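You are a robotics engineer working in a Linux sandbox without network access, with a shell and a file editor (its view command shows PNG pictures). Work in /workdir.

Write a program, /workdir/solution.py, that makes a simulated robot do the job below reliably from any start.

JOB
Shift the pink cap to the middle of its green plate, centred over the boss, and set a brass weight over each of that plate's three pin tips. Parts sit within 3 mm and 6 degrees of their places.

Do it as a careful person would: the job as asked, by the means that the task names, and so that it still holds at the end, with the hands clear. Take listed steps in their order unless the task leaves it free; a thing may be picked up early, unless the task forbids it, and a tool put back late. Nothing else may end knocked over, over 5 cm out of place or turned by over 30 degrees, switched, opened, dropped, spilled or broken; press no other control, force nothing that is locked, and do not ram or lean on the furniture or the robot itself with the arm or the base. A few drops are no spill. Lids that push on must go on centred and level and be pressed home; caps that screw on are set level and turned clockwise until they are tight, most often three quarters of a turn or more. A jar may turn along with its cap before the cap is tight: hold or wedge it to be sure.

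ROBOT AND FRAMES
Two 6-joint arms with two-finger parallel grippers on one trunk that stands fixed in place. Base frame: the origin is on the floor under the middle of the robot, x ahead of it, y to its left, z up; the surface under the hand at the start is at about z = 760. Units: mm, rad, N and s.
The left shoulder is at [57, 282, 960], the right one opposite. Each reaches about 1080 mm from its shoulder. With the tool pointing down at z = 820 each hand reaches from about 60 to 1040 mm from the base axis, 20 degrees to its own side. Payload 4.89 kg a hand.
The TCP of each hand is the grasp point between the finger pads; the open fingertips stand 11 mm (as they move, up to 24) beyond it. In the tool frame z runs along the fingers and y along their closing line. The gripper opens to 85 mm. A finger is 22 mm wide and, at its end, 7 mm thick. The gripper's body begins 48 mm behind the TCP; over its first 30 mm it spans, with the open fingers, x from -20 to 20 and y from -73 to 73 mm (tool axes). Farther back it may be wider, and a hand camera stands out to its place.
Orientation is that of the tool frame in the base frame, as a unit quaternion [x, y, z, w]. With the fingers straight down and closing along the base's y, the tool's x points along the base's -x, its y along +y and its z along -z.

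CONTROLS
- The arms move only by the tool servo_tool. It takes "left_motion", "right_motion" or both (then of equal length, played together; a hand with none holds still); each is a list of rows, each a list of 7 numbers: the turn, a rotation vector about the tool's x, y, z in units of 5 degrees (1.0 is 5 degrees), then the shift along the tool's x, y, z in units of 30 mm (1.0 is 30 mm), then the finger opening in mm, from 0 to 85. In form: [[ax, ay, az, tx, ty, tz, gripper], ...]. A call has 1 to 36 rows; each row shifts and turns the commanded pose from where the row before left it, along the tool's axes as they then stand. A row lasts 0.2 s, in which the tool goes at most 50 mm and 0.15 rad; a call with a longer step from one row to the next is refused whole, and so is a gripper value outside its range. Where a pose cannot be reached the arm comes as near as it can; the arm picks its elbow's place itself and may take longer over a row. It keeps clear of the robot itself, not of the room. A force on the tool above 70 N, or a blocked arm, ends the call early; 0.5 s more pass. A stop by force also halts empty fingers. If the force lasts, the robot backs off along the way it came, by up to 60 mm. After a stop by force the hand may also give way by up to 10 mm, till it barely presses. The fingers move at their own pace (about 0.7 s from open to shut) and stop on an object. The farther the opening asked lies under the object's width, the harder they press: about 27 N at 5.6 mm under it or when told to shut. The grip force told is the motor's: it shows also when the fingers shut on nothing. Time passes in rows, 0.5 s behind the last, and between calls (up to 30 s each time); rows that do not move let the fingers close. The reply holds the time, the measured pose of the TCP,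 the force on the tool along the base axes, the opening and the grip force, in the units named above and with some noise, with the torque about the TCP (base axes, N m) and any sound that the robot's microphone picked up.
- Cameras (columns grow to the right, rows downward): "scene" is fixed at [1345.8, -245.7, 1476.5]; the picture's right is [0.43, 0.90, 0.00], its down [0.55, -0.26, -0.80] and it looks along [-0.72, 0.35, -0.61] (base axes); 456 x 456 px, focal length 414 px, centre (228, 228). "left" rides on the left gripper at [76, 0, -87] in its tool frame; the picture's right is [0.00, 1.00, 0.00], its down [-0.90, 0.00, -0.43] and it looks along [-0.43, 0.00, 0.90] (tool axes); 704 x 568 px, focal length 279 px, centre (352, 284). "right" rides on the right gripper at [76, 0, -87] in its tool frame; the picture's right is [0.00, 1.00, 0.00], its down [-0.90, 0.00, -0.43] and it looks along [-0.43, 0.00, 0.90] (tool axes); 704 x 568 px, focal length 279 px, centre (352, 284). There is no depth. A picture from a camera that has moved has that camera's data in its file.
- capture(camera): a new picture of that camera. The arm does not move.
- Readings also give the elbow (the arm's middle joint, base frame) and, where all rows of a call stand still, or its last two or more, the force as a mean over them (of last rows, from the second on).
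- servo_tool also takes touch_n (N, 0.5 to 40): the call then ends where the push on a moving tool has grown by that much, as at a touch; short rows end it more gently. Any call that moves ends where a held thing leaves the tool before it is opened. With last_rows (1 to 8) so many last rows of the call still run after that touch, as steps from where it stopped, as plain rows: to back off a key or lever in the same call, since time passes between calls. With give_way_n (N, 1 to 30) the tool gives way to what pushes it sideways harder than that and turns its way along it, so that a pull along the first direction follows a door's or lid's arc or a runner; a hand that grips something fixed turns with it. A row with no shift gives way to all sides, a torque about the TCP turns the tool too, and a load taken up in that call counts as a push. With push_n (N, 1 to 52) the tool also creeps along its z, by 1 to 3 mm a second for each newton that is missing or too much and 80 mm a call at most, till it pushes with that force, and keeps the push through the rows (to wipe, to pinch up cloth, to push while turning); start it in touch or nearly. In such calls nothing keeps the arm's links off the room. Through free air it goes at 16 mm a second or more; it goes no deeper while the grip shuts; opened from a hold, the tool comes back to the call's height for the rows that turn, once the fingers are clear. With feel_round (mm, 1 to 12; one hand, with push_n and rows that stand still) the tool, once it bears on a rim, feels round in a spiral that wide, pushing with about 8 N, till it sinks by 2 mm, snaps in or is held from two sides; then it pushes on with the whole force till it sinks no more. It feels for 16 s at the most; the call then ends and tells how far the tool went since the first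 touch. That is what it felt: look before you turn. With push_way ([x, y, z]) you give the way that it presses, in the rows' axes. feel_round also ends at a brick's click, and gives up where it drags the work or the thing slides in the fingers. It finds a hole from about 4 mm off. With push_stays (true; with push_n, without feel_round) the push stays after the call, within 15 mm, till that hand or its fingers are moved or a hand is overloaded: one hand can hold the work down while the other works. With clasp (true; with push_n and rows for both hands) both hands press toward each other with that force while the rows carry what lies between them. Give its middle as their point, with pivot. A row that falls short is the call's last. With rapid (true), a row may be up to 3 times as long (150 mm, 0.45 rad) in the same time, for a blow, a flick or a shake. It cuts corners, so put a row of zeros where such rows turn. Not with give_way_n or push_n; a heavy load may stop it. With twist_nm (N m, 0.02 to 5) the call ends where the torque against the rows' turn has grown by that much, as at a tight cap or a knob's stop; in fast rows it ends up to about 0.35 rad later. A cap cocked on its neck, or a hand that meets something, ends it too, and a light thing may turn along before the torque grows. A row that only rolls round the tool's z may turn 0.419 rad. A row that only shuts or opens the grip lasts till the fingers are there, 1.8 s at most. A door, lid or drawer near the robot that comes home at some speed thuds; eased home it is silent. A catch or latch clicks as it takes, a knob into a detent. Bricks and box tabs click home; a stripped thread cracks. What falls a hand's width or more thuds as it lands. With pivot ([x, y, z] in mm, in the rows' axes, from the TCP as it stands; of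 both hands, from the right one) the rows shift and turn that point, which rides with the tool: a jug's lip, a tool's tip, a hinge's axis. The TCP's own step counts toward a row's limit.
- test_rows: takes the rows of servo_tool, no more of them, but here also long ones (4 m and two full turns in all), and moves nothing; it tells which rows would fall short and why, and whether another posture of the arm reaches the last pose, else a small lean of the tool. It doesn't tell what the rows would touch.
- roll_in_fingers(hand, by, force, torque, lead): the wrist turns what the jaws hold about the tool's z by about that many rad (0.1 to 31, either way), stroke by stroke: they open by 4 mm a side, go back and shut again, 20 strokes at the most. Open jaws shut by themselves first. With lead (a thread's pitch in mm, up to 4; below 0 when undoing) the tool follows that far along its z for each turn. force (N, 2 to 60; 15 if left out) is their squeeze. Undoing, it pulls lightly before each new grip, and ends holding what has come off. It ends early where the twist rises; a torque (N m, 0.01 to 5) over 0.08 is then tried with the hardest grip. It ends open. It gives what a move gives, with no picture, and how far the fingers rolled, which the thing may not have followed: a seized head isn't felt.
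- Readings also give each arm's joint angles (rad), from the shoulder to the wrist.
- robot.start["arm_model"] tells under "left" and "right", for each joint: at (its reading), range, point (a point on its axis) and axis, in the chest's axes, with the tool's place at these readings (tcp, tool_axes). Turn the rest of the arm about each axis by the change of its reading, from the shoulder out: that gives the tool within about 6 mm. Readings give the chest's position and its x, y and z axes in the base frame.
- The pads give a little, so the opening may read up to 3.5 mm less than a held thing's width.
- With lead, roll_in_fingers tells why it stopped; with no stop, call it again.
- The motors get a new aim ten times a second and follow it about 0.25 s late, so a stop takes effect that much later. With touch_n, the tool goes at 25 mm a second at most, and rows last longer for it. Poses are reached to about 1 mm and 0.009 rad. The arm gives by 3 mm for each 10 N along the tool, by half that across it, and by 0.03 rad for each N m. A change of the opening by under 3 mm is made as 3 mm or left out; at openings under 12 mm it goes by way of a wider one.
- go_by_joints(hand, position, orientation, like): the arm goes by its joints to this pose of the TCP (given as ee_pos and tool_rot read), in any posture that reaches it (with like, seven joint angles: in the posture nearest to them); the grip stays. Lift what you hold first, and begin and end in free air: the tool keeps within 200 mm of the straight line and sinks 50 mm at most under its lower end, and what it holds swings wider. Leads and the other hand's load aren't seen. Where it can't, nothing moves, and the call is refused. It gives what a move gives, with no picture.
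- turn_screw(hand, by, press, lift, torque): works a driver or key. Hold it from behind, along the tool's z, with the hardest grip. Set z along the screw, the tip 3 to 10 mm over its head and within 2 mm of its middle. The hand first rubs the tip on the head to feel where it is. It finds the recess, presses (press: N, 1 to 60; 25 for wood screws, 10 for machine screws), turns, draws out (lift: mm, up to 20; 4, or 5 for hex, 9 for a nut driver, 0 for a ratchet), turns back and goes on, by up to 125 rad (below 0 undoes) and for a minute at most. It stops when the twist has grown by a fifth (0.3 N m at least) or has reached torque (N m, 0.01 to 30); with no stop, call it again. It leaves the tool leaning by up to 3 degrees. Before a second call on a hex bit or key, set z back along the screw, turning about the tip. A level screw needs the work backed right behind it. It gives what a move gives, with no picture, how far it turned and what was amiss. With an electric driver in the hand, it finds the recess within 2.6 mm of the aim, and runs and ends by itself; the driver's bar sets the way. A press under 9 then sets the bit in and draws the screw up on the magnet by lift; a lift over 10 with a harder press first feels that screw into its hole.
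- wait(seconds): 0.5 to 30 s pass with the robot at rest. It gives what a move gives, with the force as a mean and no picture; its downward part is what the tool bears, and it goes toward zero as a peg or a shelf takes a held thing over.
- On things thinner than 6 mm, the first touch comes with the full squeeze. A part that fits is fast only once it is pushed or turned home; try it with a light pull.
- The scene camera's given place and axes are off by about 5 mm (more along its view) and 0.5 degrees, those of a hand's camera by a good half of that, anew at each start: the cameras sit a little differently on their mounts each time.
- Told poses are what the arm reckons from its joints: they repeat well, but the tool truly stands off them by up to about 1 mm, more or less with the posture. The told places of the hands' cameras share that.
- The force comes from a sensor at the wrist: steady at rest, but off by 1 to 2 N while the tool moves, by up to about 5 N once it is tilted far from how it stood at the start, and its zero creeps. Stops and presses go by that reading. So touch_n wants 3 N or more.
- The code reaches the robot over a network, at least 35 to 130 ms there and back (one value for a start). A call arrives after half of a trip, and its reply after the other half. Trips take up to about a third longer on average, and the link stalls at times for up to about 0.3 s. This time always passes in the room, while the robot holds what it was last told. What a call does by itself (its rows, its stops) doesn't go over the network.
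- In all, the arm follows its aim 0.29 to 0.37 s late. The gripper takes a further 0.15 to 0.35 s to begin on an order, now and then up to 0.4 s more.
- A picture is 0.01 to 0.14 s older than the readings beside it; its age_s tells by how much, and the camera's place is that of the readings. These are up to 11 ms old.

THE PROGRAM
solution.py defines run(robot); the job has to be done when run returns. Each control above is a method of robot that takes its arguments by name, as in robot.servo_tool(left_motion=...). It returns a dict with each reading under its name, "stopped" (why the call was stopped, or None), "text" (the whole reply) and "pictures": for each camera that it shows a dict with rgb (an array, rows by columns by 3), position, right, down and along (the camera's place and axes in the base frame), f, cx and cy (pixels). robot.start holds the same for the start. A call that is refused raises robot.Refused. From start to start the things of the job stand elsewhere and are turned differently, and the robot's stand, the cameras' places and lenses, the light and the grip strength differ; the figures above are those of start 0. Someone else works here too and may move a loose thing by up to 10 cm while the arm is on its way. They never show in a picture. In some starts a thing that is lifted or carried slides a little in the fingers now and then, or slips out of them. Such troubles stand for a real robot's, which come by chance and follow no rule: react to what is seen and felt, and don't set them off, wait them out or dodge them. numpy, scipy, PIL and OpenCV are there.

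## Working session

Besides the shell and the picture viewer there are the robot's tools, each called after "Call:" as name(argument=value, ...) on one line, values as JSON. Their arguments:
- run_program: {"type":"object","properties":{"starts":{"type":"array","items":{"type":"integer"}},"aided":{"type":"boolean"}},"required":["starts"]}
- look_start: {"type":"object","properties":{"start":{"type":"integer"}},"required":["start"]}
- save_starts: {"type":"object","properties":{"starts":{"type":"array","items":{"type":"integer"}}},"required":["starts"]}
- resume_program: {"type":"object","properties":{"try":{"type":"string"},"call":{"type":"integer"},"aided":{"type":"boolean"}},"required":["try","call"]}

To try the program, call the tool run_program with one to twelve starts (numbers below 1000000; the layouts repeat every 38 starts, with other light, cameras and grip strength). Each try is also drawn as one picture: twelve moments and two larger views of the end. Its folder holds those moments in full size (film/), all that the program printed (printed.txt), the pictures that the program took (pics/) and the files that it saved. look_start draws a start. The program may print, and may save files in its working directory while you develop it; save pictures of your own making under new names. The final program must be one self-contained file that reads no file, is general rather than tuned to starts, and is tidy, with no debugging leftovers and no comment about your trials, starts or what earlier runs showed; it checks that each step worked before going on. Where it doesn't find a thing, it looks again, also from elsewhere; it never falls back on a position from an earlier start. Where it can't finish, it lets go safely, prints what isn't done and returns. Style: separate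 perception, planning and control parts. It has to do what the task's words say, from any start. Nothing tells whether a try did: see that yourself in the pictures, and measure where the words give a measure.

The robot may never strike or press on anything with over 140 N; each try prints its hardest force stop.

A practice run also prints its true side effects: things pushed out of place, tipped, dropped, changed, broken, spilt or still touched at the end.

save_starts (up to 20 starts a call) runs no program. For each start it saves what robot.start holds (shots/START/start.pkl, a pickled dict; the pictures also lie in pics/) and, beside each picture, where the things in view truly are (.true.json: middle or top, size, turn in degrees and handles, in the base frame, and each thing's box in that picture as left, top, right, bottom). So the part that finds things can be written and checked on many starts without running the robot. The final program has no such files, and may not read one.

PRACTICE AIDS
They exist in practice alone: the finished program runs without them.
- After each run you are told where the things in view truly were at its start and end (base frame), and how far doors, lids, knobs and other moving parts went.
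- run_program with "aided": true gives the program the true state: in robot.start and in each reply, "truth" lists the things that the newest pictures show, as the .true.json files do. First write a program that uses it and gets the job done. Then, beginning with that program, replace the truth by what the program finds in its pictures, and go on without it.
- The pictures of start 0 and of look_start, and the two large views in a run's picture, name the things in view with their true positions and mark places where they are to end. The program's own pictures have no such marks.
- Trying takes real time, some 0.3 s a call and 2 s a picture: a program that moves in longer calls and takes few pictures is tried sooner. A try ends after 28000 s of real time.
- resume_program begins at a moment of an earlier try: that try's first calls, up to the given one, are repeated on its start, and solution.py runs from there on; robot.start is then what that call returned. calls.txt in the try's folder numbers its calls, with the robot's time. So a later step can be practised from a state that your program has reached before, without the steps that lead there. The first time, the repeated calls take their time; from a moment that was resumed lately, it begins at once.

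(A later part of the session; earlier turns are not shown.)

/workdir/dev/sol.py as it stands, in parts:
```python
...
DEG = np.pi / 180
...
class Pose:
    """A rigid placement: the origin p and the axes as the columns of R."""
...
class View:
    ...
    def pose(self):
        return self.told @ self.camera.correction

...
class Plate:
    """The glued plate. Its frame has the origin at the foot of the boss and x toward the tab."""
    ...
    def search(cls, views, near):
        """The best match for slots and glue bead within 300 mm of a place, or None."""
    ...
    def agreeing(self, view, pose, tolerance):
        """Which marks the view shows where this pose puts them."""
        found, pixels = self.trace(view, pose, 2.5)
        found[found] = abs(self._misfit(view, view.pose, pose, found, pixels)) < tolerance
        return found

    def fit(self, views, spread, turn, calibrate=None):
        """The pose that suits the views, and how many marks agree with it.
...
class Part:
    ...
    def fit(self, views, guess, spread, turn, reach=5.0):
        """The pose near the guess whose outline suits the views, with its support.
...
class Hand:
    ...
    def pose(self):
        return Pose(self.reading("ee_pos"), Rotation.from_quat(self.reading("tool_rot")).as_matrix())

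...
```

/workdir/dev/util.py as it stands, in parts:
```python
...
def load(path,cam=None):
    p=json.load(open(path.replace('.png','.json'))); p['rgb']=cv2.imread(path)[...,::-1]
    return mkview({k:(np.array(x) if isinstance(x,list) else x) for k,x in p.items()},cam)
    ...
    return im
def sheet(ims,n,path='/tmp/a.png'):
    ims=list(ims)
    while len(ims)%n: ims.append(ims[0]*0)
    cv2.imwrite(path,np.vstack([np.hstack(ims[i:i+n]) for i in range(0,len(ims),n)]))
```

Call:
run_program(starts=[0,1,2,3])

```text
start 0: the program ran to its end; ended at 684 s after 465 calls; force stops 0; side effects: none; picture: runs/008_start0/film.png
truly, at the start (base frame, mm): pink cap middle [881.0, 155.0, 817.0], turned -122.0 degrees; brass weight middle [495.0, -73.0, 775.0], turned 57.0 degrees; brass weight middle [646.0, -151.0, 775.0], turned -170.0 degrees; brass weight middle [559.0, 4.0, 775.0], turned 143.0 degrees; sponge middle [660.0, -320.0, 776.0]; batch card middle [665.0, 235.0, 760.0], its own corners [[608.0, 165.0, 760.0], [712.0, 157.0, 760.0], [723.0, 305.0, 760.0], [618.0, 312.0, 760.0]], 100% lying open; ink pad middle [665.0, 395.0, 768.0], turned -90.0 degrees; bench scale tare button middle [801.0, -446.0, 779.0], slid to -0.0 (shut 0.0, open 2.0); sample cup middle [710.0, -510.0, 793.0], turned -90.0 degrees; bench scale middle [900.0, -375.0, 769.0], turned -90.0 degrees; blank left-hand green plate middle [873.0, -111.0, 767.0], turned -88.0 degrees; rubber stamp middle [685.0, 510.0, 799.0], turned -85.0 degrees; hex key middle [650.0, 65.0, 762.0], turned -65.0 degrees; sample cup middle [750.0, -595.0, 793.0], turned -90.0 degrees; glue pump middle [967.0, -565.0, 934.0], slid to -0.0 (shut 0.0, open 13.0)
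truly, at the end (base frame, mm): pink cap middle [881.0, 155.0, 817.0], turned -122.0 degrees; brass weight middle [495.0, -73.0, 775.0], turned 57.0 degrees; brass weight middle [646.0, -151.0, 775.0], turned -170.0 degrees; brass weight middle [559.0, 4.0, 775.0], turned 143.0 degrees; scrap tin middle [635.0, -685.0, 785.0], turned -90.0 degrees
truly, parts that move: bench scale tare button slides from 0 (shut) to 2 (open) mm: -0 at the start, -0 to -0 on the way, -0 at the end; glue pump slides from 0 (shut) to 13 (open) mm: -0 at the start, -0 to -0 on the way, -0 at the end; short fixture drawer slides from 0 (shut) to 420 (open) mm: 0 at the start, 0 to 0 on the way, 0 at the end
Trying again: the glued plate is not to be seen.
Trying again: the glued plate is not to be seen.
Trying again: the glued plate is not to be seen.
Trying again: the glued plate is not to be seen.
Trying again: the glued plate is not to be seen.
Trying again: the glued plate is not to be seen.
Trying again: the glued plate is not to be seen.
Trying again: the glued plate is not to be seen.
Trying again: the glued plate is not to be seen.
Trying again: the glued plate is not to be seen.
Trying again: the glued plate is not to be seen.
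Trying again: the glued plate is not to be seen.
Trying again: the glued plate is not to be seen.
Trying again: the glued plate is not to be seen.
Trying again: the glued plate is not to be seen.
Trying again: the glued plate is not to be seen.
Trying again: the glued plate is not to be seen.
Trying again: the glued plate is not to be seen.
Trying again: the glued plate is not to be seen.
Trying again: the glued plate is not to be seen.
Trying again: the glued plate is not to be seen.
Trying again: the glued plate is not to be seen.
Not done: the cap over the boss.
Not done: a weight over the far corner pin.
Not done: a weight over the pin of the far side.
Not done: a weight over the near corner pin.

start 1: the program ran to its end; ended at 823 s after 462 calls; force stops 0; side effects: none; picture: runs/008_start1/film.png
truly, at the start (base frame, mm): pink cap middle [789.0, 224.0, 817.0], turned -162.0 degrees; brass weight middle [523.0, -94.0, 775.0], turned -66.0 degrees; brass weight middle [497.0, 29.0, 775.0], turned -144.0 degrees; brass weight middle [548.0, -27.0, 775.0], turned -146.0 degrees; batch card middle [565.0, 285.0, 760.0], its own corners [[507.0, 215.0, 760.0], [612.0, 208.0, 760.0], [623.0, 355.0, 760.0], [518.0, 362.0, 760.0]], 100% lying open; ink pad middle [565.0, 445.0, 768.0], turned -90.0 degrees; hex key middle [550.0, 115.0, 762.0], turned -65.0 degrees; sponge middle [560.0, -270.0, 776.0]; rubber stamp middle [585.0, 560.0, 799.0], turned -85.0 degrees; glued left-hand green plate middle [916.0, 277.0, 805.0], turned -90.0 degrees; blank left-hand green plate middle [773.0, -61.0, 767.0], turned -88.0 degrees
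truly, at the end (base frame, mm): pink cap middle [880.0, 275.0, 815.0], turned -140.0 degrees; brass weight middle [978.0, 182.0, 817.0], turned -35.0 degrees; brass weight middle [497.0, 29.0, 775.0], turned -144.0 degrees; brass weight middle [540.0, 29.0, 772.0], turned -171.0 degrees; scrap tin middle [535.0, -635.0, 785.0], turned -90.0 degrees; mixing stick middle [633.0, -650.0, 831.0], turned -90.0 degrees; rubber stamp middle [585.0, 560.0, 799.0], turned -85.0 degrees; ink pad middle [565.0, 445.0, 768.0], turned -90.0 degrees; stick pot middle [650.0, -650.0, 797.0], turned -90.0 degrees; sample cup middle [610.0, -460.0, 793.0], turned -90.0 degrees; sample cup middle [650.0, -545.0, 793.0], turned -90.0 degrees
truly, parts that move: short fixture drawer slides from 0 (shut) to 420 (open) mm: 0 at the start, 0 to 0 on the way, 0 at the end; bench scale tare button slides from 0 (shut) to 2 (open) mm: -0 at the start, -0 to -0 on the way, -0 at the end
ner pin [-1.2   0.51  0.11] 0.75
audit the cap over the boss [-1.81  1.64 -0.91] 0.78
inspect cap [881.66 273.45 816.08] [878.62 275.89 816.  ] [880.2  274.88 814.72] [-0. -0.  1.] 0.78
move left 5.57 [881.66 273.45 816.08] [-0.  0.  1.] pick [880.2  274.88 823.96] [ 0.  0. -1.] [ 0.85 -0.53  0.  ] put [881.66 273.45 825.32] [ 0. -0. -1.] [ 0.84 -0.54  0.  ]
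pick cap held [ 1.97 -0.82  9.51] [-0. -0. -1.] planned [0.   0.   9.23] support 0.63 opening 72.8
put cap True [ 0.57 -0.06 -1.11] [0.8, 0.9, 0.2] slack 86.25
audit the cap over the boss [-1.57  0.63 -0.39] 0.66
audit a weight over the far corner pin [-0.85  0.32  0.09] 0.74
inspect weight [545.11 -31.07 772.  ] [546.46 -28.66 784.  ] [546.17 -27.65 775.14] [-0. -0.  1.] 0.79
move left 1.15 [978.75 296.56 818.08] [-0.  0.  1.] pick [548.52 -31.74 793.27] [ 0.09 -0.15 -0.98] [ 0.49 -0.85  0.17] put [982.72 294.03 836.21] [ 0.15 -0.09 -0.98] [ 0.83 -0.53  0.17]
Trying again: the fingers did not shut on the weight.
inspect weight [546.17 -27.65 775.14] [547.8   26.36 776.  ] [548.41  29.05 774.11] [ 0.15 -0.99 -0.07] 0.82
move left 5.73 [978.75 296.56 818.08] [-0.  0.  1.] pick [551.71   9.65 792.31] [-0.13  0.74 -0.66] [ 0.09 -0.65 -0.75] put [963.05 308.16 836.45] [ 0.57 -0.42 -0.71] [ 0.57 -0.42  0.71]
pick weight held [ 1.78 -0.5  30.47] [ 0.71 -0.   -0.71] planned [ 0.82 -0.   26.79] support 0.81 opening 24.0
shifted weight [-1.58 -0.11  1.44  0.    0.25 -0.  ] 0.77 0.83
put weight True [-0.81  0.3   5.48] [1.3, 2.4, 0.1] slack 114.15
put weight True [0.64 0.46 5.41] [0.4, 1.7, -0.8] slack 113.83
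put weight True [-0.37 -0.05  5.17] [1.5, 2.1, 0.1] slack 113.59
put weight True [ 0.3  -0.51  5.28] [1.7, 1.6, 0.5] slack 113.77
Trying again: the weight does not come to rest at its place.
inspect weight [548.41  29.05 774.11] [539.78  26.83 776.  ] [539.62  30.05 774.71] [ 0.15 -0.98 -0.1 ] 0.78
Trying again: there is no way to take the weight.
inspect weight [539.62  30.05 774.71] [539.53  26.85 776.  ] [539.4   29.95 774.81] [ 0.15 -0.98 -0.1 ] 0.77
Trying again: there is no way to take the weight.
inspect weight [539.4   29.95 774.81] [539.55  26.6  776.  ] [539.37  29.99 774.75] [ 0.15 -0.99 -0.05] 0.77
Trying again: there is no way to take the weight.
inspect weight [539.37  29.99 774.75] [539.43  26.68 776.  ] [539.56  28.82 772.34] [ 0.1  -0.99 -0.  ] 0.8
Trying again: there is no way to take the weight.
Not done: a weight over the pin of the far side.
Not done: a weight over the near corner pin.

start 2: the program ran to its end; ended at 1071 s after 534 calls; force stops 0; side effects: pressed on short drawer with the arm or base; picture: runs/008_start2/film.png
truly, at the start (base frame, mm): pink cap middle [872.0, 162.0, 817.0], turned -11.0 degrees; brass weight middle [632.0, -104.0, 775.0], turned 151.0 degrees; brass weight middle [573.0, -212.0, 775.0], turned -113.0 degrees; brass weight middle [653.0, -205.0, 775.0], turned -23.0 degrees; sponge middle [660.0, -370.0, 776.0]; batch card middle [665.0, 185.0, 760.0], its own corners [[608.0, 115.0, 760.0], [712.0, 107.0, 760.0], [723.0, 255.0, 760.0], [618.0, 262.0, 760.0]], 100% lying open; ink pad middle [665.0, 345.0, 768.0], turned -90.0 degrees; sample cup middle [710.0, -560.0, 793.0], turned -90.0 degrees; hex key middle [650.0, 15.0, 762.0], turned -65.0 degrees; bench scale tare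 button middle [801.0, -496.0, 779.0], slid to -0.0 (shut 0.0, open 2.0); bench scale middle [900.0, -425.0, 769.0], turned -90.0 degrees; blank left-hand green plate middle [873.0, -161.0, 767.0], turned -88.0 degrees; rubber stamp middle [685.0, 460.0, 799.0], turned -85.0 degrees; sample cup middle [750.0, -645.0, 793.0], turned -90.0 degrees
truly, at the end (base frame, mm): pink cap middle [979.0, 174.0, 815.0], turned -11.0 degrees; brass weight middle [499.0, -68.0, 772.0], turned 68.0 degrees; brass weight middle [1078.0, 81.0, 817.0], turned -39.0 degrees; brass weight middle [693.0, -341.0, 772.0], turned 81.0 degrees; scrap tin middle [635.0, -735.0, 785.0], turned -90.0 degrees
truly, parts that move: bench scale tare button slides from 0 (shut) to 2 (open) mm: -0 at the start, -0 to -0 on the way, -0 at the end; short fixture drawer slides from 0 (shut) to 420 (open) mm: 0 at the start, 0 to 0.1 on the way, 0 at the end; glue pump slides from 0 (shut) to 13 (open) mm: -0 at the start, -0 to -0 on the way, -0 at the end
177.06 814.25] [ 0. -0.  1.] 0.99
move left 6.47 [980.65 174.96 815.86] [-0.  0.  1.] pick [983.98 174.09 826.13] [ 0.28 -0.2  -0.94] [ 0.76 -0.55  0.34] put [984.72 171.98 827.74] [ 0.28 -0.2  -0.94] [ 0.76 -0.56  0.34]
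pick cap held [-6.63  0.22  9.63] [ 0.35  0.   -0.94] planned [-8.8   0.    9.44] support 0.65 opening 71.7
put cap True [ 0.44  0.17 -0.97] [-1.7, 0.2, 0.0] slack 41.99
audit the cap over the boss [-1.69  1.83 -0.98] 0.81
audit a weight over the far corner pin [-1.49  0.21 -0.12] 0.69
audit the cap over the boss [-1.33  1.89 -0.93] 0.78
inspect cap [980.65 174.96 815.86] [979.57 176.69 816.  ] [979.65 176.69 814.42] [-0. -0.  1.] 0.94
move left 6.31 [980.65 174.96 815.86] [-0.  0.  1.] pick [983.73 173.72 826.3 ] [ 0.28 -0.2  -0.94] [ 0.76 -0.55  0.34] put [984.72 171.98 827.74] [ 0.28 -0.2  -0.94] [ 0.76 -0.56  0.34]
pick cap held [-5.69  0.09  9.3 ] [ 0.35  0.   -0.94] planned [-8.8   0.    9.44] support 0.63 opening 71.7
put cap True [-0.9  -0.25 -0.87] [-1.4, 0.1, 0.2] slack 42.77
audit the cap over the boss [-2.68  1.72 -0.88] 0.83
audit a weight over the far corner pin [-1.53  0.3   0.04] 0.71
audit the cap over the boss [-2.41  1.68 -0.85] 0.8
inspect cap [980.65 174.96 815.86] [978.21 176.44 816.  ] [978.43 176.47 814.34] [ 0. -0.  1.] 0.99
move left 6.38 [980.65 174.96 815.86] [-0.  0.  1.] pick [982.51 173.5  826.23] [ 0.28 -0.2  -0.94] [ 0.76 -0.55  0.34] put [984.72 171.98 827.74] [ 0.28 -0.2  -0.94] [ 0.76 -0.56  0.34]
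pick cap held [-6.68  0.14  9.75] [ 0.34  0.   -0.94] planned [-8.8  -0.    9.44] support 0.62 opening 71.7
put cap True [ 0.47  0.21 -0.89] [-2.0, 0.7, -0.1] slack 41.51
audit the cap over the boss [-1.67  1.7  -0.98] 0.84
audit a weight over the far corner pin [-1.51  0.07 -0.06] 0.73
audit the cap over the boss [-1.35  2.22 -0.92] 0.78
inspect cap [980.65 174.96 815.86] [979.56 176.64 816.  ] [979.59 176.75 814.35] [-0. -0.  1.] 0.91
move left 6.38 [980.65 174.96 815.86] [-0.  0.  1.] pick [983.66 173.79 826.24] [ 0.28 -0.2  -0.94] [ 0.76 -0.55  0.34] put [984.72 171.98 827.74] [ 0.28 -0.2  -0.94] [ 0.76 -0.56  0.34]
pick cap held [-6.82 -0.02  9.26] [ 0.35  0.   -0.94] planned [-8.8  -0.    9.44] support 0.6 opening 71.7
Trying again: the left hand did not get where it was sent (stopped in row 6 (left hand): the held thing left the tool; the commanded pose is now the measured one).
Not done: the cap over the boss.
Not done: a weight over the pin of the far side.
Not done: a weight over the near corner pin.

start 3: the program ran to its end; ended at 191 s after 98 calls; force stops 0; side effects: none; picture: runs/008_start3/film.png
truly, at the start (base frame, mm): pink cap middle [828.0, 228.0, 817.0], turned -92.0 degrees; brass weight middle [568.0, -80.0, 775.0], turned 177.0 degrees; brass weight middle [566.0, -16.0, 775.0], turned 122.0 degrees; brass weight middle [559.0, -127.0, 775.0], turned -115.0 degrees; batch card middle [615.0, 285.0, 760.0], its own corners [[557.0, 215.0, 760.0], [662.0, 208.0, 760.0], [673.0, 355.0, 760.0], [568.0, 362.0, 760.0]], 100% lying open; sponge middle [610.0, -270.0, 776.0]; hex key middle [600.0, 115.0, 762.0], turned -65.0 degrees; ink pad middle [615.0, 445.0, 768.0], turned -90.0 degrees; rubber stamp middle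 [635.0, 560.0, 799.0], turned -85.0 degrees
truly, at the end (base frame, mm): pink cap middle [932.0, 275.0, 815.0], turned -80.0 degrees; brass weight middle [817.0, 181.0, 817.0], turned -161.0 degrees; brass weight middle [1028.0, 182.0, 817.0], turned 154.0 degrees; brass weight middle [1028.0, 298.0, 817.0], turned -86.0 degrees; scrap tin middle [585.0, -635.0, 785.0], turned -90.0 degrees; rubber stamp middle [635.0, 560.0, 799.0], turned -85.0 degrees; mixing stick middle [683.0, -650.0, 831.0], turned -90.0 degrees; ink pad middle [615.0, 445.0, 768.0], turned -90.0 degrees
truly, parts that move: short fixture drawer slides from 0 (shut) to 420 (open) mm: 0 at the start, 0 to 0.1 on the way, 0.1 at the end; bench scale tare button slides from 0 (shut) to 2 (open) mm: -0 at the start, -0 to -0 on the way, -0 at the end
.02 815.83] [-0. -0.  1.] 0.94
move left 4.02 [931.07 275.08 815.68] [-0.  0.  1.] pick [827.25 229.02 825.06] [ 0.  0. -1.] [ 0.72 -0.69  0.  ] put [931.07 275.08 824.91] [ 0. -0. -1.] [ 0.85 -0.53  0.  ]
pick cap held [0.85 0.05 9.36] [ 0.  0. -1.] planned [-0.    0.    9.23] support 0.68 opening 72.4
put cap True [ 0.45 -0.39 -0.62] [-0.2, -0.1, 1.1] slack 37.27
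audit the cap over the boss [-0.2   0.62 -0.81] 0.82
inspect weight [564.18 -16.45 788.  ] [564.7  -14.86 784.  ] [565.79 -14.89 775.72] [-0.  0.  1.] 0.96
move left 1.5 [1027.59  181.28  817.68] [-0.  0.  1.] pick [562.28  -8.81 795.27] [ 0.21 -0.37 -0.91] [ 0.45 -0.78  0.42] put [1021.41  184.6   837.23] [ 0.37 -0.2  -0.91] [ 0.8  -0.43  0.42]
pick weight held [-1.35 -0.5  21.02] [ 0.42 -0.   -0.91] planned [-1.9   0.   20.68] support 0.53 opening 23.9
put weight True [-0.25 -0.57 -0.63] [1.0, -0.9, 1.2] slack 25.88
audit the cap over the boss [ 0.27  0.62 -0.82] 0.85
audit a weight over the far corner pin [-0.71  0.82  0.17] 0.95
inspect weight [ 556.69 -127.41  788.  ] [ 557.6  -126.81  780.  ] [ 558.48 -126.57  775.53] [-0.  0.  1.] 0.98
move left 1.49 [1028.07  298.58  817.68] [-0.  0.  1.] pick [ 556.35 -121.3   795.64] [ 0.13 -0.32 -0.94] [ 0.35 -0.87  0.34] put [1023.07  301.27  837.78] [ 0.3  -0.16 -0.94] [ 0.83 -0.44  0.34]
pick weight held [ 0.17  0.55 20.07] [ 0.34 -0.   -0.94] planned [-1.54  0.   20.83] support 0.48 opening 23.9
put weight True [-0.38 -0.19  1.98] [0.1, -3.0, 0.4] slack 26.56
audit the cap over the boss [-0.22  1.24 -0.82] 0.82
audit a weight over the far corner pin [-1.02  1.09  0.16] 0.9
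audit a weight over the pin of the far side [-0.89  0.31  0.12] 0.92
inspect weight [565.75 -79.86 788.  ] [566.6  -78.99 780.  ] [567.54 -78.79 775.62] [-0.  0.  1.] 0.97
move left 0.77 [815.9  182.44 817.68] [-0.  0.  1.] pick [567.53 -78.79 792.73] [ 0. -0. -1.] [ 0.44 -0.9   0.  ] put [815.9  182.44 834.79] [ 0. -0. -1.] [ 0.76 -0.65  0.  ]
pick weight held [ 1.18  0.13 17.01] [ 0.  0. -1.] planned [ 0.   -0.   17.11] support 0.69 opening 23.6
put weight True [ 0.   -0.51  2.23] [0.0, -0.8, 0.6] slack 126.87
audit the cap over the boss [-0.09  0.39 -0.61] 0.8
audit a weight over the far corner pin [-0.59  0.41 -0.01] 0.41
audit a weight over the pin of the far side [-0.22 -0.24 -0.23] 0.76
audit a weight over the near corner pin [0.03 0.04 0.02] 0.79
audit a weight over the far corner pin [-0.07  1.15  0.1 ] 0.87
Done: the cap and the three weights are seen in their places.
```

```bash
cd /workdir; cut -c1-170 runs/008_start1/printed.txt | grep -v '^move' | head -70; echo ======; cut -c1-170 runs/008_start2/printed.txt | grep -v '^move' | head -75
```

```text
calibrated left 4 [881.66 273.45 803.08] 609 [-5.12  0.11 -0.3 ]
inspect cap [789.62 226.24 808.  ] [787.07 222.72 816.  ] [788.57 223.4  815.96] [-0.  0.  1.] 0.82
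pick cap held [ 1.66 -0.7   9.23] [ 0. -0. -1.] planned [0.   0.   9.23] support 0.7 opening 72.5
put cap True [ 0.93  0.23 -1.73] [-0.3, 0.0, 0.6] slack 87.12
audit the cap over the boss [-1.14  1.55 -0.48] 0.73
audit the cap over the boss [-1.11  2.06 -0.86] 0.74
inspect cap [881.66 273.45 816.08] [879.23 275.95 816.  ] [880.91 275.04 814.82] [-0. -0.  1.] 0.78
pick cap held [ 2.4  -0.81  9.28] [ 0.  0. -1.] planned [0.   0.   9.23] support 0.65 opening 72.5
put cap True [-0.22  0.08 -1.34] [-0.1, 0.5, 0.6] slack 87.86
audit the cap over the boss [-2.35  0.93 -0.5 ] 0.7
audit the cap over the boss [-2.43  1.59 -0.8 ] 0.72
inspect cap [881.66 273.45 816.08] [877.81 275.73 816.  ] [879.39 274.84 814.67] [-0. -0.  1.] 0.8
pick cap held [ 1.52 -0.8   9.54] [-0.  0. -1.] planned [0.   0.   9.23] support 0.65 opening 72.5
put cap True [ 0.05 -0.41 -1.35] [-0.2, 0.3, 0.8] slack 86.89
audit the cap over the boss [-2.35  0.45 -0.25] 0.65
audit the cap over the boss [-2.57  1.18 -0.92] 0.75
inspect cap [881.66 273.45 816.08] [877.88 275.16 816.  ] [879.43 274.38 814.74] [ 0. -0.  1.] 0.82
pick cap held [ 1.68 -0.82  9.53] [ 0. -0. -1.] planned [0.   0.   9.23] support 0.66 opening 72.5
put cap True [ 0.7   0.13 -1.47] [0.1, 0.4, 0.7] slack 87.46
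audit the cap over the boss [-1.55  1.07 -0.33] 0.67
audit the cap over the boss [-1.52  1.79 -0.89] 0.76
inspect cap [881.66 273.45 816.08] [878.78 275.58 816.  ] [880.3  274.9  814.83] [-0. -0.  1.] 0.82
pick cap held [ 1.92 -0.75  9.95] [-0. -0. -1.] planned [0.   0.   9.23] support 0.64 opening 72.5
put cap True [ 0.51  0.37 -1.09] [0.2, 0.1, 0.4] slack 86.61
audit the cap over the boss [-1.49  1.14 -0.4 ] 0.69
audit the cap over the boss [-1.26  1.56 -0.69] 0.67
inspect cap [881.66 273.45 816.08] [879.07 276.06 816.  ] [880.53 275.32 814.76] [-0. -0.  1.] 0.83
pick cap held [ 1.96 -0.8   9.52] [-0. -0. -1.] planned [0.   0.   9.23] support 0.63 opening 72.5
put cap True [-0.13 -0.36 -1.3 ] [0.2, 0.3, 0.0] slack 86.07
audit the cap over the boss [-2.19  1.14 -0.68] 0.75
audit the cap over the boss [-2.29  1.35 -0.93] 0.77
inspect cap [881.66 273.45 816.08] [880.11 274.34 816.  ] [879.8  274.59 814.6 ] [-0. -0.  1.] 0.83
pick cap held [ 1.69 -0.83  8.52] [-0.01  0.   -1.  ] planned [-0.   -0.    9.23] support 0.63 opening 72.5
put cap True [ 0.8   0.58 -1.79] [-0.3, 0.6, 0.8] slack 85.81
audit the cap over the boss [-1.35  1.26 -0.47] 0.7
audit the cap over the boss [-1.36  2.02 -0.85] 0.71
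inspect cap [881.66 273.45 816.08] [878.99 276.07 816.  ] [880.36 275.3  814.76] [-0. -0.  1.] 0.84
pick cap held [ 2.34 -0.8   9.27] [ 0.  0. -1.] planned [0.   0.   9.23] support 0.64 opening 72.5
put cap True [-0.05  0.07 -1.15] [0.1, 1.5, 0.9] slack 88.09
audit the cap over the boss [-2.28  1.24 -0.57] 0.7
audit the cap over the boss [-2.46  1.96 -0.84] 0.74
inspect cap [881.66 273.45 816.08] [878.19 276.05 816.  ] [879.79 275.23 814.82] [-0. -0.  1.] 0.81
pick cap held [ 1.81 -0.8   9.1 ] [ 0. -0. -1.] planned [ 0.   -0.    9.23] support 0.62 opening 72.5
put cap True [ 0.44 -0.16 -1.07] [0.8, 0.7, 0.1] slack 87.17
audit the cap over the boss [-1.84  0.77 -0.56] 0.71
audit the cap over the boss [-1.87  1.21 -0.78] 0.69
inspect cap [881.66 273.45 816.08] [880.53 274.3  816.  ] [880.16 274.51 814.69] [-0. -0.  1.] 0.84
pick cap held [ 2.28 -0.79  9.37] [-0. -0. -1.] planned [ 0.   -0.    9.23] support 0.64 opening 72.5
put cap True [-0.37 -0.2  -1.3 ] [0.4, 1.0, 1.3] slack 86.81
audit the cap over the boss [-2.69  1.09 -0.58] 0.75
audit the cap over the boss [-2.66  1.36 -0.9 ] 0.74
inspect cap [881.66 273.45 816.08] [877.83 275.31 816.  ] [879.4  274.6  814.78] [-0. -0.  1.] 0.82
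pick cap held [ 1.77 -0.77  9.67] [-0.01 -0.   -1.  ] planned [ 0.   -0.    9.23] support 0.63 opening 72.5
put cap True [ 0.97  0.19 -1.59] [0.5, 1.2, 0.1] slack 84.39
audit the cap over the boss [-1.29  0.84 -0.33] 0.67
inspect weight [520.55 -99.22 768.  ] [520.74 -94.52 780.  ] [521.37 -94.7  775.21] [-0. -0.  1.] 0.84
pick weight held [-7.76 -0.81 18.27] [ 0.26 -0.   -0.96] planned [-8.16  0.   16.95] support 0.75 opening 24.0
put weight False [-0.8  -0.03 -2.02] [0.1, 1.2, 2.8] slack 26.08
put weight False [-0.4   0.01 -1.75] [-0.3, 1.3, 2.7] slack 26.5
put weight False [-0.44  0.08 -1.84] [0.6, 1.4, 2.3] slack 26.43
put weight False [-0.15  0.18 -1.52] [2.0, -0.2, 1.4] slack 26.55
Trying again: the weight does not come to rest at its place.
inspect weight [521.37 -94.7  775.21] [519.05 -94.23 780.  ] [519.63 -94.36 775.18] [-0. -0.  1.] 0.84
pick weight held [-6.87 -0.73 17.41] [ 0.26  0.   -0.97] planned [-8.16  0.   16.95] support 0.72 opening 24.0
put weight True [-0.08  0.35 -1.89] [0.4, 1.5, -0.1] slack 26.56
audit the cap over the boss [-0.72  1.82 -0.59] 0.74
audit a weight over the far corner pin [-0.42  0.93  0.03] 0.86
audit the cap over the boss [-1.43  1.73 -0.82] 0.74
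inspect cap [881.66 273.45 816.08] [879.29 275.51 816.  ] [880.66 274.98 814.87] [-0. -0.  1.] 0.89
pick cap held [ 2.33 -0.81  9.83] [ 0. -0. -1.] planned [0.   0.   9.23] support 0.65 opening 72.5
======
calibrated left 4 [980.65 174.96 802.86] 835 [-0.26  1.31  4.95]
inspect cap [871.32 160.55 812.  ] [869.43 162.24 816.  ] [870.37 162.76 815.6 ] [-0. -0.  1.] 0.93
pick cap held [-5.72  0.18  8.92] [ 0.34  0.   -0.94] planned [-8.8   0.    9.44] support 0.63 opening 72.3
put cap True [ 0.09  0.46 -0.54] [-0.6, 0.7, 0.6] slack 40.5
audit the cap over the boss [-2.29  2.09 -0.91] 0.8
audit the cap over the boss [-2.23  2.34 -1.  ] 0.78
inspect cap [980.65 174.96 815.86] [978.39 176.76 816.  ] [978.68 176.94 814.24] [-0. -0.  1.] 0.96
pick cap held [-6.33  0.33  8.79] [ 0.35  0.   -0.94] planned [-8.8   0.    9.44] support 0.64 opening 72.0
put cap True [-0.4  -0.14 -0.77] [-1.3, 0.7, 0.5] slack 42.0
audit the cap over the boss [-2.06  1.53 -0.93] 0.83
audit the cap over the boss [-2.19  1.59 -1.02] 0.76
inspect cap [980.65 174.96 815.86] [978.54 176.5  816.  ] [978.68 176.54 814.39] [-0. -0.  1.] 0.97
pick cap held [-7.06  0.37  9.28] [ 0.34  0.   -0.94] planned [-8.8   0.    9.44] support 0.6 opening 71.7
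put cap True [ 0.56 -0.45 -0.7 ] [-1.1, 0.6, 0.8] slack 40.28
audit the cap over the boss [-1.28  1.03 -0.9 ] 0.82
inspect weight [ 632.1  -102.04  776.  ] [ 630.22 -103.2   780.  ] [ 630.89 -103.21  775.36] [-0. -0.  1.] 0.96
pick weight held [-6.87  0.07 20.15] [ 0.82 -0.   -0.57] planned [-7.69  0.   19.19] support 0.43 opening 23.7
shifted weight [-2.75  0.33 -9.68 -0.   -0.16 -0.  ] 0.56 0.76
put weight False [-0.78 -1.11  1.44] [-3.0, 1.6, -2.6] slack 28.11
put weight False [-0.18 -0.61  1.34] [-3.3, 1.4, -2.7] slack 28.11
put weight False [ 0.32 -0.91  1.34] [-2.9, 1.8, -2.6] slack 28.11
put weight False [ 0.16 -1.29  1.09] [-3.5, 1.9, -2.7] slack 28.11
Trying again: the left hand did not get where it was sent (stopped in row 19 (left hand): the held thing left the tool; the commanded pose is now the measured one).
inspect weight [ 630.89 -103.21  775.36] [ 628.42 -102.18  780.  ] [ 629.02 -102.13  775.4 ] [-0.  0.  1.] 1.0
pick weight held [-6.22 -0.36 19.59] [ 0.82 -0.   -0.58] planned [-7.69  0.   19.19] support 0.48 opening 23.7
shifted weight [ -3.33   0.22 -13.25  -0.    -0.05  -0.  ] 0.34 0.77
put weight False [ 0.44 -1.02 -4.55] [-2.9, 2.0, -1.2] slack 26.61
put weight False [ 0.04 -0.72 -4.75] [-3.0, 0.8, -0.6] slack 26.61
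put weight False [-0.46 -0.72 -4.65] [-2.8, 0.9, -1.2] slack 26.61
put weight False [-0.76 -0.02 -4.65] [-3.4, 1.8, -1.2] slack 26.61
Trying again: the weight does not come to rest at its place.
inspect weight [ 629.02 -102.13  775.4 ] [ 626.44 -103.12  780.  ] [ 627.13 -103.09  775.43] [-0.  0.  1.] 0.98
pick weight held [-6.89 -0.34 20.12] [ 0.82 -0.   -0.57] planned [-7.69 -0.   19.19] support 0.44 opening 23.7
shifted weight [-1.93  0.26 -7.93 -0.   -0.14 -0.  ] 0.58 0.72
put weight False [-0.09  0.57 -1.17] [-3.5, 1.8, -2.6] slack 26.76
put weight False [-0.2   0.82 -1.35] [-3.4, 1.9, -3.1] slack 26.76
shifted weight [-1.15  0.19 -2.8  -0.   -0.06 -0.  ] 0.71 0.74
put weight True [ 2.98 -0.46 17.98] [-3.7, 2.0, -3.0] slack 28.01
put weight True [ 3.77 -0.87 18.51] [-3.7, 1.9, -3.0] slack 28.12
Trying again: the weight does not come to rest at its place.
inspect weight [ 627.13 -103.09  775.43] [ 626.46 -104.62  780.  ] [ 627.22 -104.57  775.45] [-0.  0.  1.] 0.99
pick weight held [-7.2  -0.48 19.62] [ 0.82  0.   -0.57] planned [-7.69  0.   19.19] support 0.52 opening 23.7
shifted weight [-2.03  0.33 -9.31  0.   -0.19  0.  ] 0.53 0.71
put weight True [ 3.65 -1.63 19.24] [-4.0, 1.9, -3.5] slack 26.44
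shifted weight [-1.79  0.27 -0.93  0.    0.16 -0.  ] 0.67 0.81
put weight False [ 0.54 -0.27 -4.86] [-2.8, 1.7, -2.5] slack 25.58
put weight False [-0.74  0.38 -5.06] [-3.2, 2.1, -3.0] slack 25.58
shifted weight [ 1.32  0.32  0.12 -0.   -0.23 -0.  ] 0.65 0.77
Trying again: the left hand did not get where it was sent (stopped in row 8 (left hand): the arm was blocked (forearm on something outside); the commanded pose is now the
inspect weight [ 627.22 -104.57  775.45] [ 625.57 -106.04  780.  ] [ 626.28 -105.98  775.46] [-0.  0.  1.] 1.0
pick weight held [-5.96 -0.12 19.88] [ 0.82 -0.   -0.57] planned [-7.69 -0.   19.19] support 0.46 opening 23.7
shifted weight [-1.94  0.23 -8.07 -0.   -0.17 -0.  ] 0.65 0.79
put weight False [ 0.35  0.97 13.91] [-3.1, 1.9, -3.5] slack 26.76
shifted weight [-0.72  0.2  -1.63 -0.   -0.03 -0.  ] 0.75 0.78
Trying again: the left hand did not get where it was sent (out of reach).
inspect weight [ 626.28 -105.98  775.46] [ 651.04 -204.74  780.  ] [ 650.82 -204.79  775.11] [ 0. -0.  1.] 1.05
pick weight held [-7.15 -0.06 19.7 ] [ 0.82 -0.   -0.57] planned [-7.69  0.   19.19] support 0.49 opening 23.7
shifted weight [-2.77  0.26 -9.4  -0.   -0.09 -0.  ] 0.52 0.71
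put weight False [ 0.2  -0.69 -4.43] [-3.3, 1.7, -2.1] slack 26.69
put weight False [ 1.1  -0.62 -4.75] [-3.2, 1.7, -2.5] slack 26.69
shifted weight [-0.81  0.13 -1.93 -0.    0.13 -0.  ] 0.63 0.77
put weight False [ 1.21 -1.06 -4.06] [-2.9, 1.6, -2.0] slack 20.92
put weight False [ 0.83  0.25 -3.92] [-2.8, 1.6, -2.3] slack 20.93
Trying again: the weight does not come to rest at its place.
inspect weight [ 650.82 -204.79  775.11] [ 648.67 -204.9   780.  ] [ 649.48 -204.71  775.5 ] [-0.  0.  1.] 0.99
pick weight held [-6.96  0.31 19.28] [ 0.82 -0.   -0.58] planned [-7.69 -0.   19.19] support 0.47 opening 23.7
shifted weight [ -3.99   0.11 -11.48  -0.     0.03  -0.  ] 0.36 0.73
put weight False [ 0.14  0.04 -2.7 ] [-3.1, 1.7, -2.0] slack 21.24
put weight False [-0.06 -0.02 -4.65] [-3.6, 1.9, -2.0] slack 21.14
put weight False [-0.26  0.28 -4.45] [-2.7, 1.7, -2.4] slack 21.14
put weight False [-0.06  0.18 -3.45] [-2.8, 1.6, -2.3] slack 21.14
Trying again: the weight does not come to rest at its place.
inspect weight [ 649.48 -204.71  775.5 ] [ 648.09 -205.8   780.  ] [ 648.7  -205.74  775.48] [-0.  0.  1.] 0.99
pick weight held [-6.92 -0.38 18.82] [ 0.82 -0.   -0.57] planned [-7.69 -0.   19.19] support 0.51 opening 23.7
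shifted weight [-3.15  0.16 -8.75 -0.   -0.02  0.  ] 0.56 0.75
```

```bash
cd /workdir; ls runs/008_start0/pics | head -8; ls runs/008_start2/pics | grep png | head -60 | tr '\n' ' '; sed -n 1,6p runs/008_start2/calls.txt; grep -n 'blocked' runs/008_start2/printed.txt | cut -c1-250; grep '^move' runs/008_start2/printed.txt | sed -n 4,8p; cat > dev/pics.py <<'E'
import sys,glob,cv2,numpy as np
# pics.py [crop] run:id ...
crop=sys.argv[1]=='crop'; ims=[]
for a in sys.argv[1+crop:]:
    r,ids=a.split(':')
    for n in ids.split(','):
        im=cv2.imread(glob.glob(f'/workdir/runs/{r}/pics/{int(n):03d}_*.png')[0])
        if crop: im=cv2.resize(im[250:450,252:452],(400,400),interpolation=cv2.INTER_CUBIC)
        else:
            b=np.zeros((568,704,3),'u1'); b[:im.shape[0],:im.shape[1]]=im; im=b
        cv2.putText(im,a.split('_')[1].split(':')[0]+' '+n,(5,20),0,.6,(0,255,255),2); ims.append(im)
n=4 if crop else 2
while len(ims)%n: ims.append(ims[0]*0)
cv2.imwrite('/tmp/a.png',np.vstack([np.hstack(ims[i:i+n]) for i in range(0,len(ims),n)]))
E
```

```text
000_left.json
000_left.png
000_right.json
000_right.png
000_scene.json
000_scene.png
004_left.json
004_left.png
000_left.png 000_right.png 000_scene.png 004_left.png 005_scene.png 007_left.png 010_left.png 012_left.png 015_left.png 018_left.png 020_left.png 023_left.png 027_left.png 031_left.png 039_left.png 041_left.png 044_left.png 046_left.png 049_left.png 051_left.png 054_left.png 058_left.png 061_left.png 069_left.png 072_left.png 074_left.png 077_left.png 079_left.png 082_left.png 084_left.png 088_left.png 091_left.png 099_left.png 101_left.png 104_left.png 106_left.png 108_left.png 112_left.png 116_left.png 120_left.png 125_left.png 130_left.png 137_left.png 139_left.png 141_left.png 145_left.png 148_left.png 153_left.png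 157_left.png 162_left.png 172_left.png 174_left.png 177_left.png 180_left.png 183_left.png 188_left.png 192_left.png 197_left.png 207_left.png 209_left.png 1 4.0 s servo_tool
2 9.9 s servo_tool
3 10.0 s capture
4 10.2 s capture
5 13.3 s servo_tool
6 13.4 s capture
56:Trying again: the left hand did not get where it was sent (stopped in row 8 (left hand): the arm was blocked (forearm on something outside); the commanded pose is now the measured one).
move left 3.96 [1077.14   81.14  817.86] [-0.  0.  1.] pick [626.65 -92.72 792.66] [ 0.31 -0.76 -0.57] [ 0.21 -0.53  0.82] put [1067.18   86.49  835.16] [ 0.72 -0.39 -0.57] [ 0.51 -0.27  0.82]
move left 3.96 [1077.14   81.14  817.86] [-0.  0.  1.] pick [624.78 -91.64 792.7 ] [ 0.31 -0.76 -0.57] [ 0.21 -0.53  0.82] put [1067.18   86.49  835.16] [ 0.72 -0.39 -0.57] [ 0.51 -0.27  0.82]
move left 3.96 [1077.14   81.14  817.86] [-0.  0.  1.] pick [622.89 -92.6  792.72] [ 0.31 -0.76 -0.57] [ 0.21 -0.53  0.82] put [1067.18   86.49  835.16] [ 0.72 -0.39 -0.57] [ 0.51 -0.27  0.82]
move left 3.96 [1077.14   81.14  817.86] [-0.  0.  1.] pick [622.98 -94.08 792.75] [ 0.31 -0.76 -0.57] [ 0.21 -0.53  0.82] put [1067.18   86.49  835.16] [ 0.72 -0.39 -0.57] [ 0.51 -0.27  0.82]
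move left 3.96 [1077.14   81.14  817.86] [-0.  0.  1.] pick [622.04 -95.49 792.75] [ 0.31 -0.76 -0.57] [ 0.21 -0.53  0.82] put [1067.18   86.49  835.16] [ 0.72 -0.39 -0.57] [ 0.51 -0.27  0.82]
```

```bash
cd /workdir; python dev/pics.py crop 008_start2:27,31,61,91,120,125,130,137,148,153,157,162; cp /tmp/a.png /tmp/b.png; python dev/pics.py 008_start0:4,5 008_start2:7,15,39,41
```

```text
(no output)
```

View /tmp/b.png

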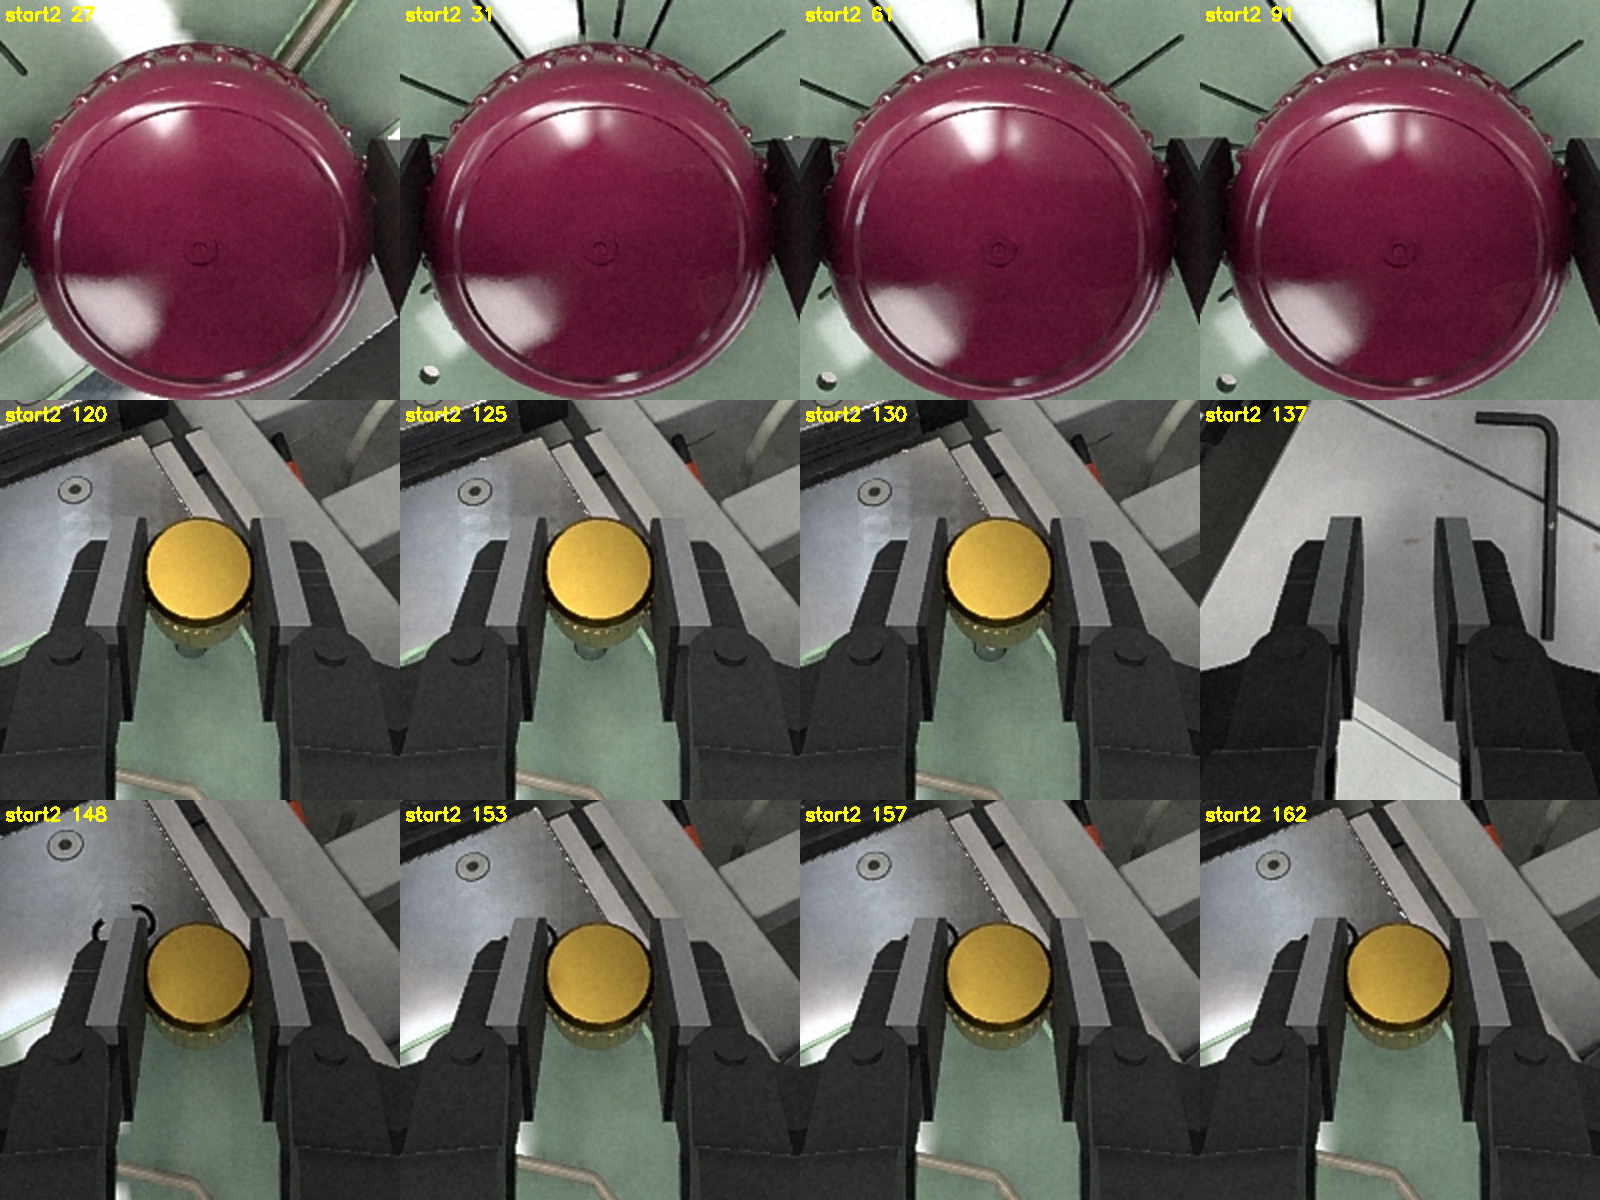

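View /tmp/a.png

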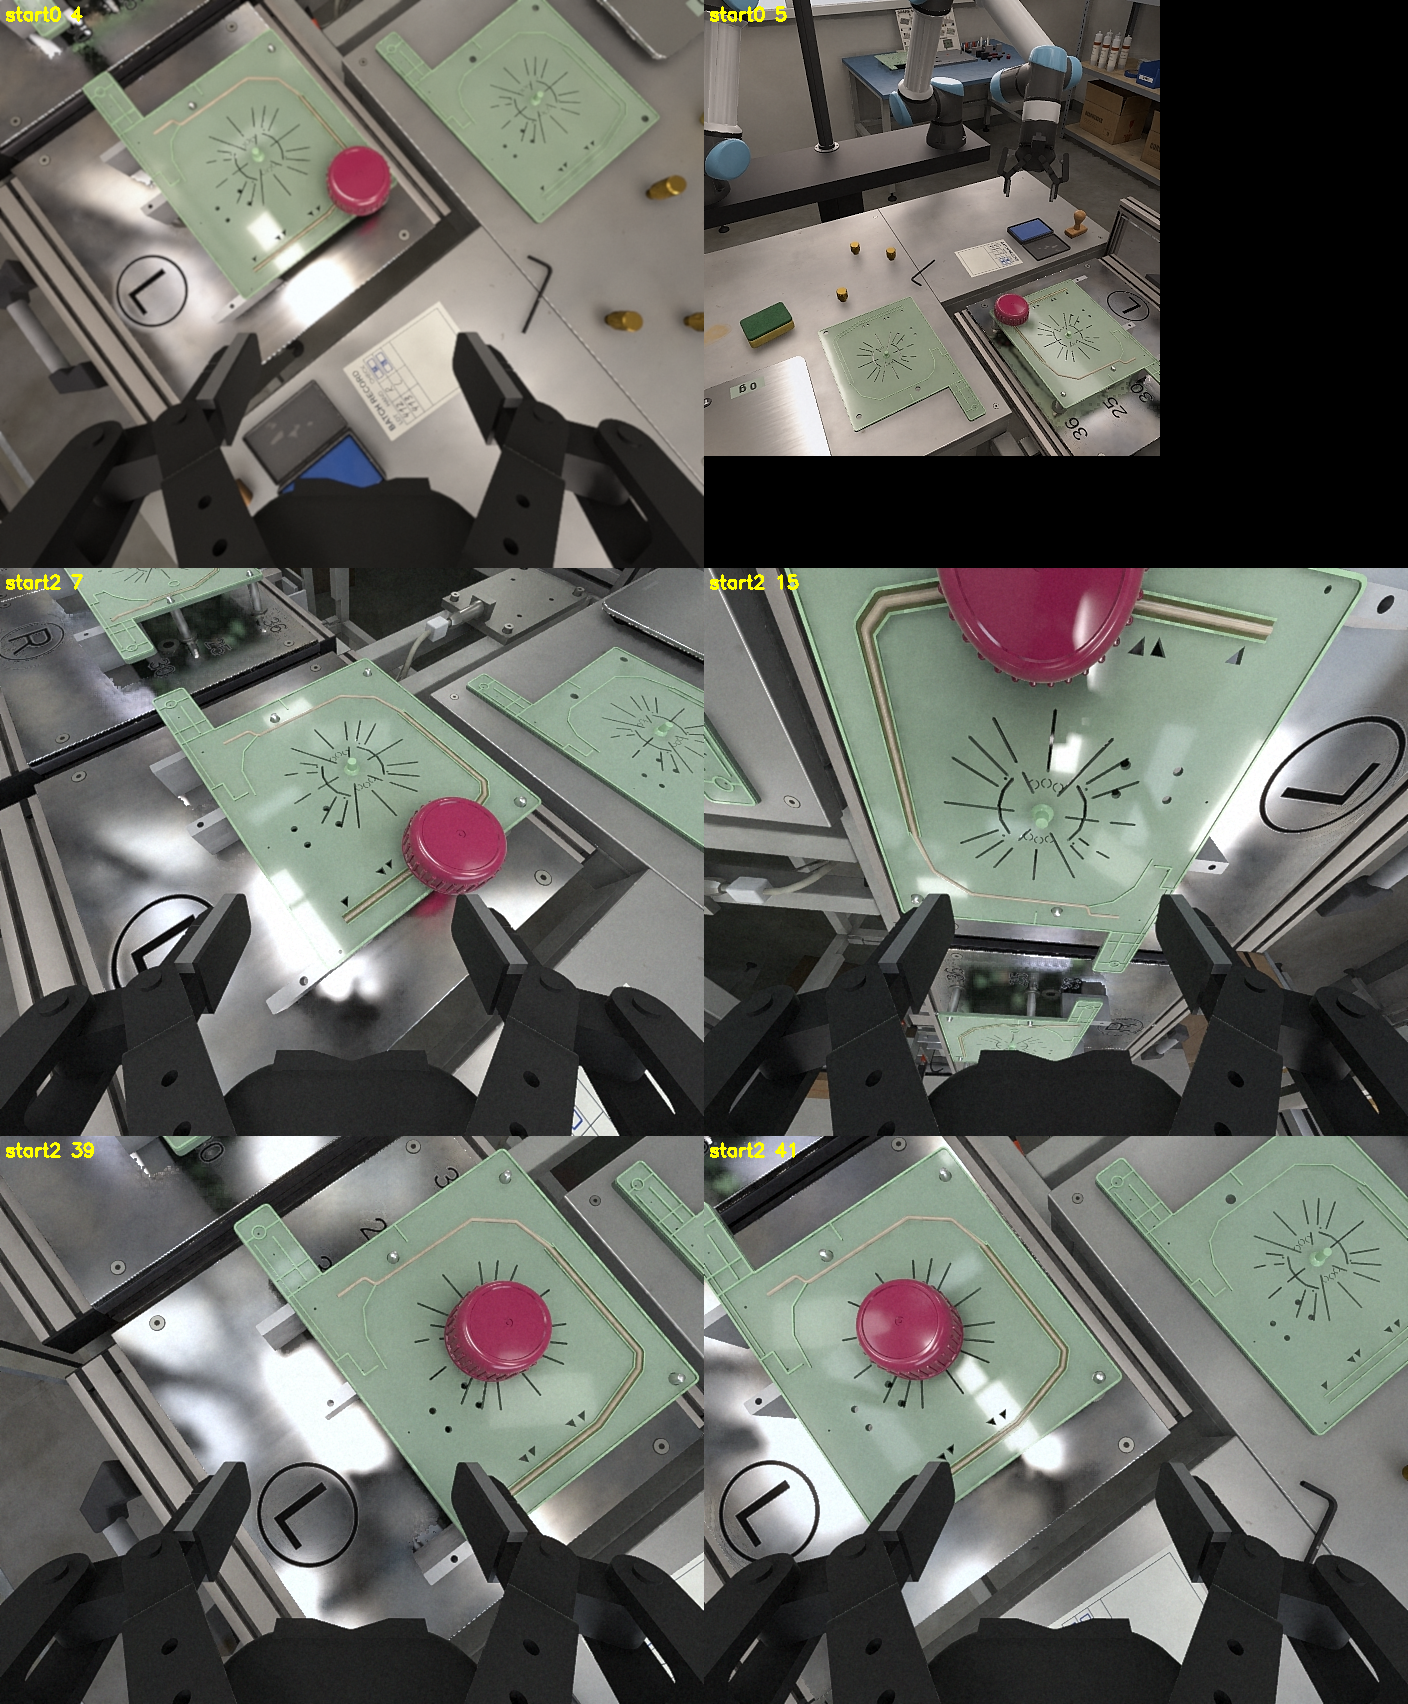

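```bash
cd /workdir; ls runs/007_start24/pics | sed -n 7,12p; cat runs/007_start24/pics/$(ls runs/007_start24/pics | grep json | sed -n 9p) | tr -d ' \n' | cut -c1-700; echo; ls runs/008_start1/pics | grep png | tail -36 | tr '\n' ' '; echo; cd dev; python - <<'E'
from util import *
v=load('../runs/008_start0/pics/004_left.png'); 
pl=Plate(Pose((981.5,224.5,802))); pl.pose=pl.fit([v],8,3*DEG)[0]; print(pl.pose.p,np.bincount(pl.kinds[pl.agreeing(v,pl.pose,1.5)]),np.bincount(pl.kinds))
print(Plate.search([v],np.array([881,155,817.])))
E
```

```text
004_left.json
004_left.png
006_left.json
006_left.png
009_left.json
009_left.png
{"position":[823.9,193.7,1003.7],"right":[-0.6427,-0.7661,-0.0022],"down":[-0.7636,0.6407,-0.0803],"along":[0.063,-0.0499,-0.9968],"f":278.9,"cx":352.0,"cy":284.0,"age_s":0.044}

407_left.png 410_left.png 416_left.png 418_left.png 420_left.png 422_left.png 424_left.png 427_left.png 429_left.png 432_left.png 435_left.png 441_left.png 443_left.png 445_left.png 448_left.png 450_left.png 456_left.png 458_left.png 460_left.png 463_left.png 467_left.png 471_left.png 475_left.png 479_left.png 489_left.png 491_left.png 493_left.png 495_left.png 497_left.png 499_left.png 501_left.png 503_left.png 505_left.png 507_left.png 509_left.png 511_left.png 
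[978.08 224.64 802.12] [ 21 104  90  17] [131 134 140  48]
None
```

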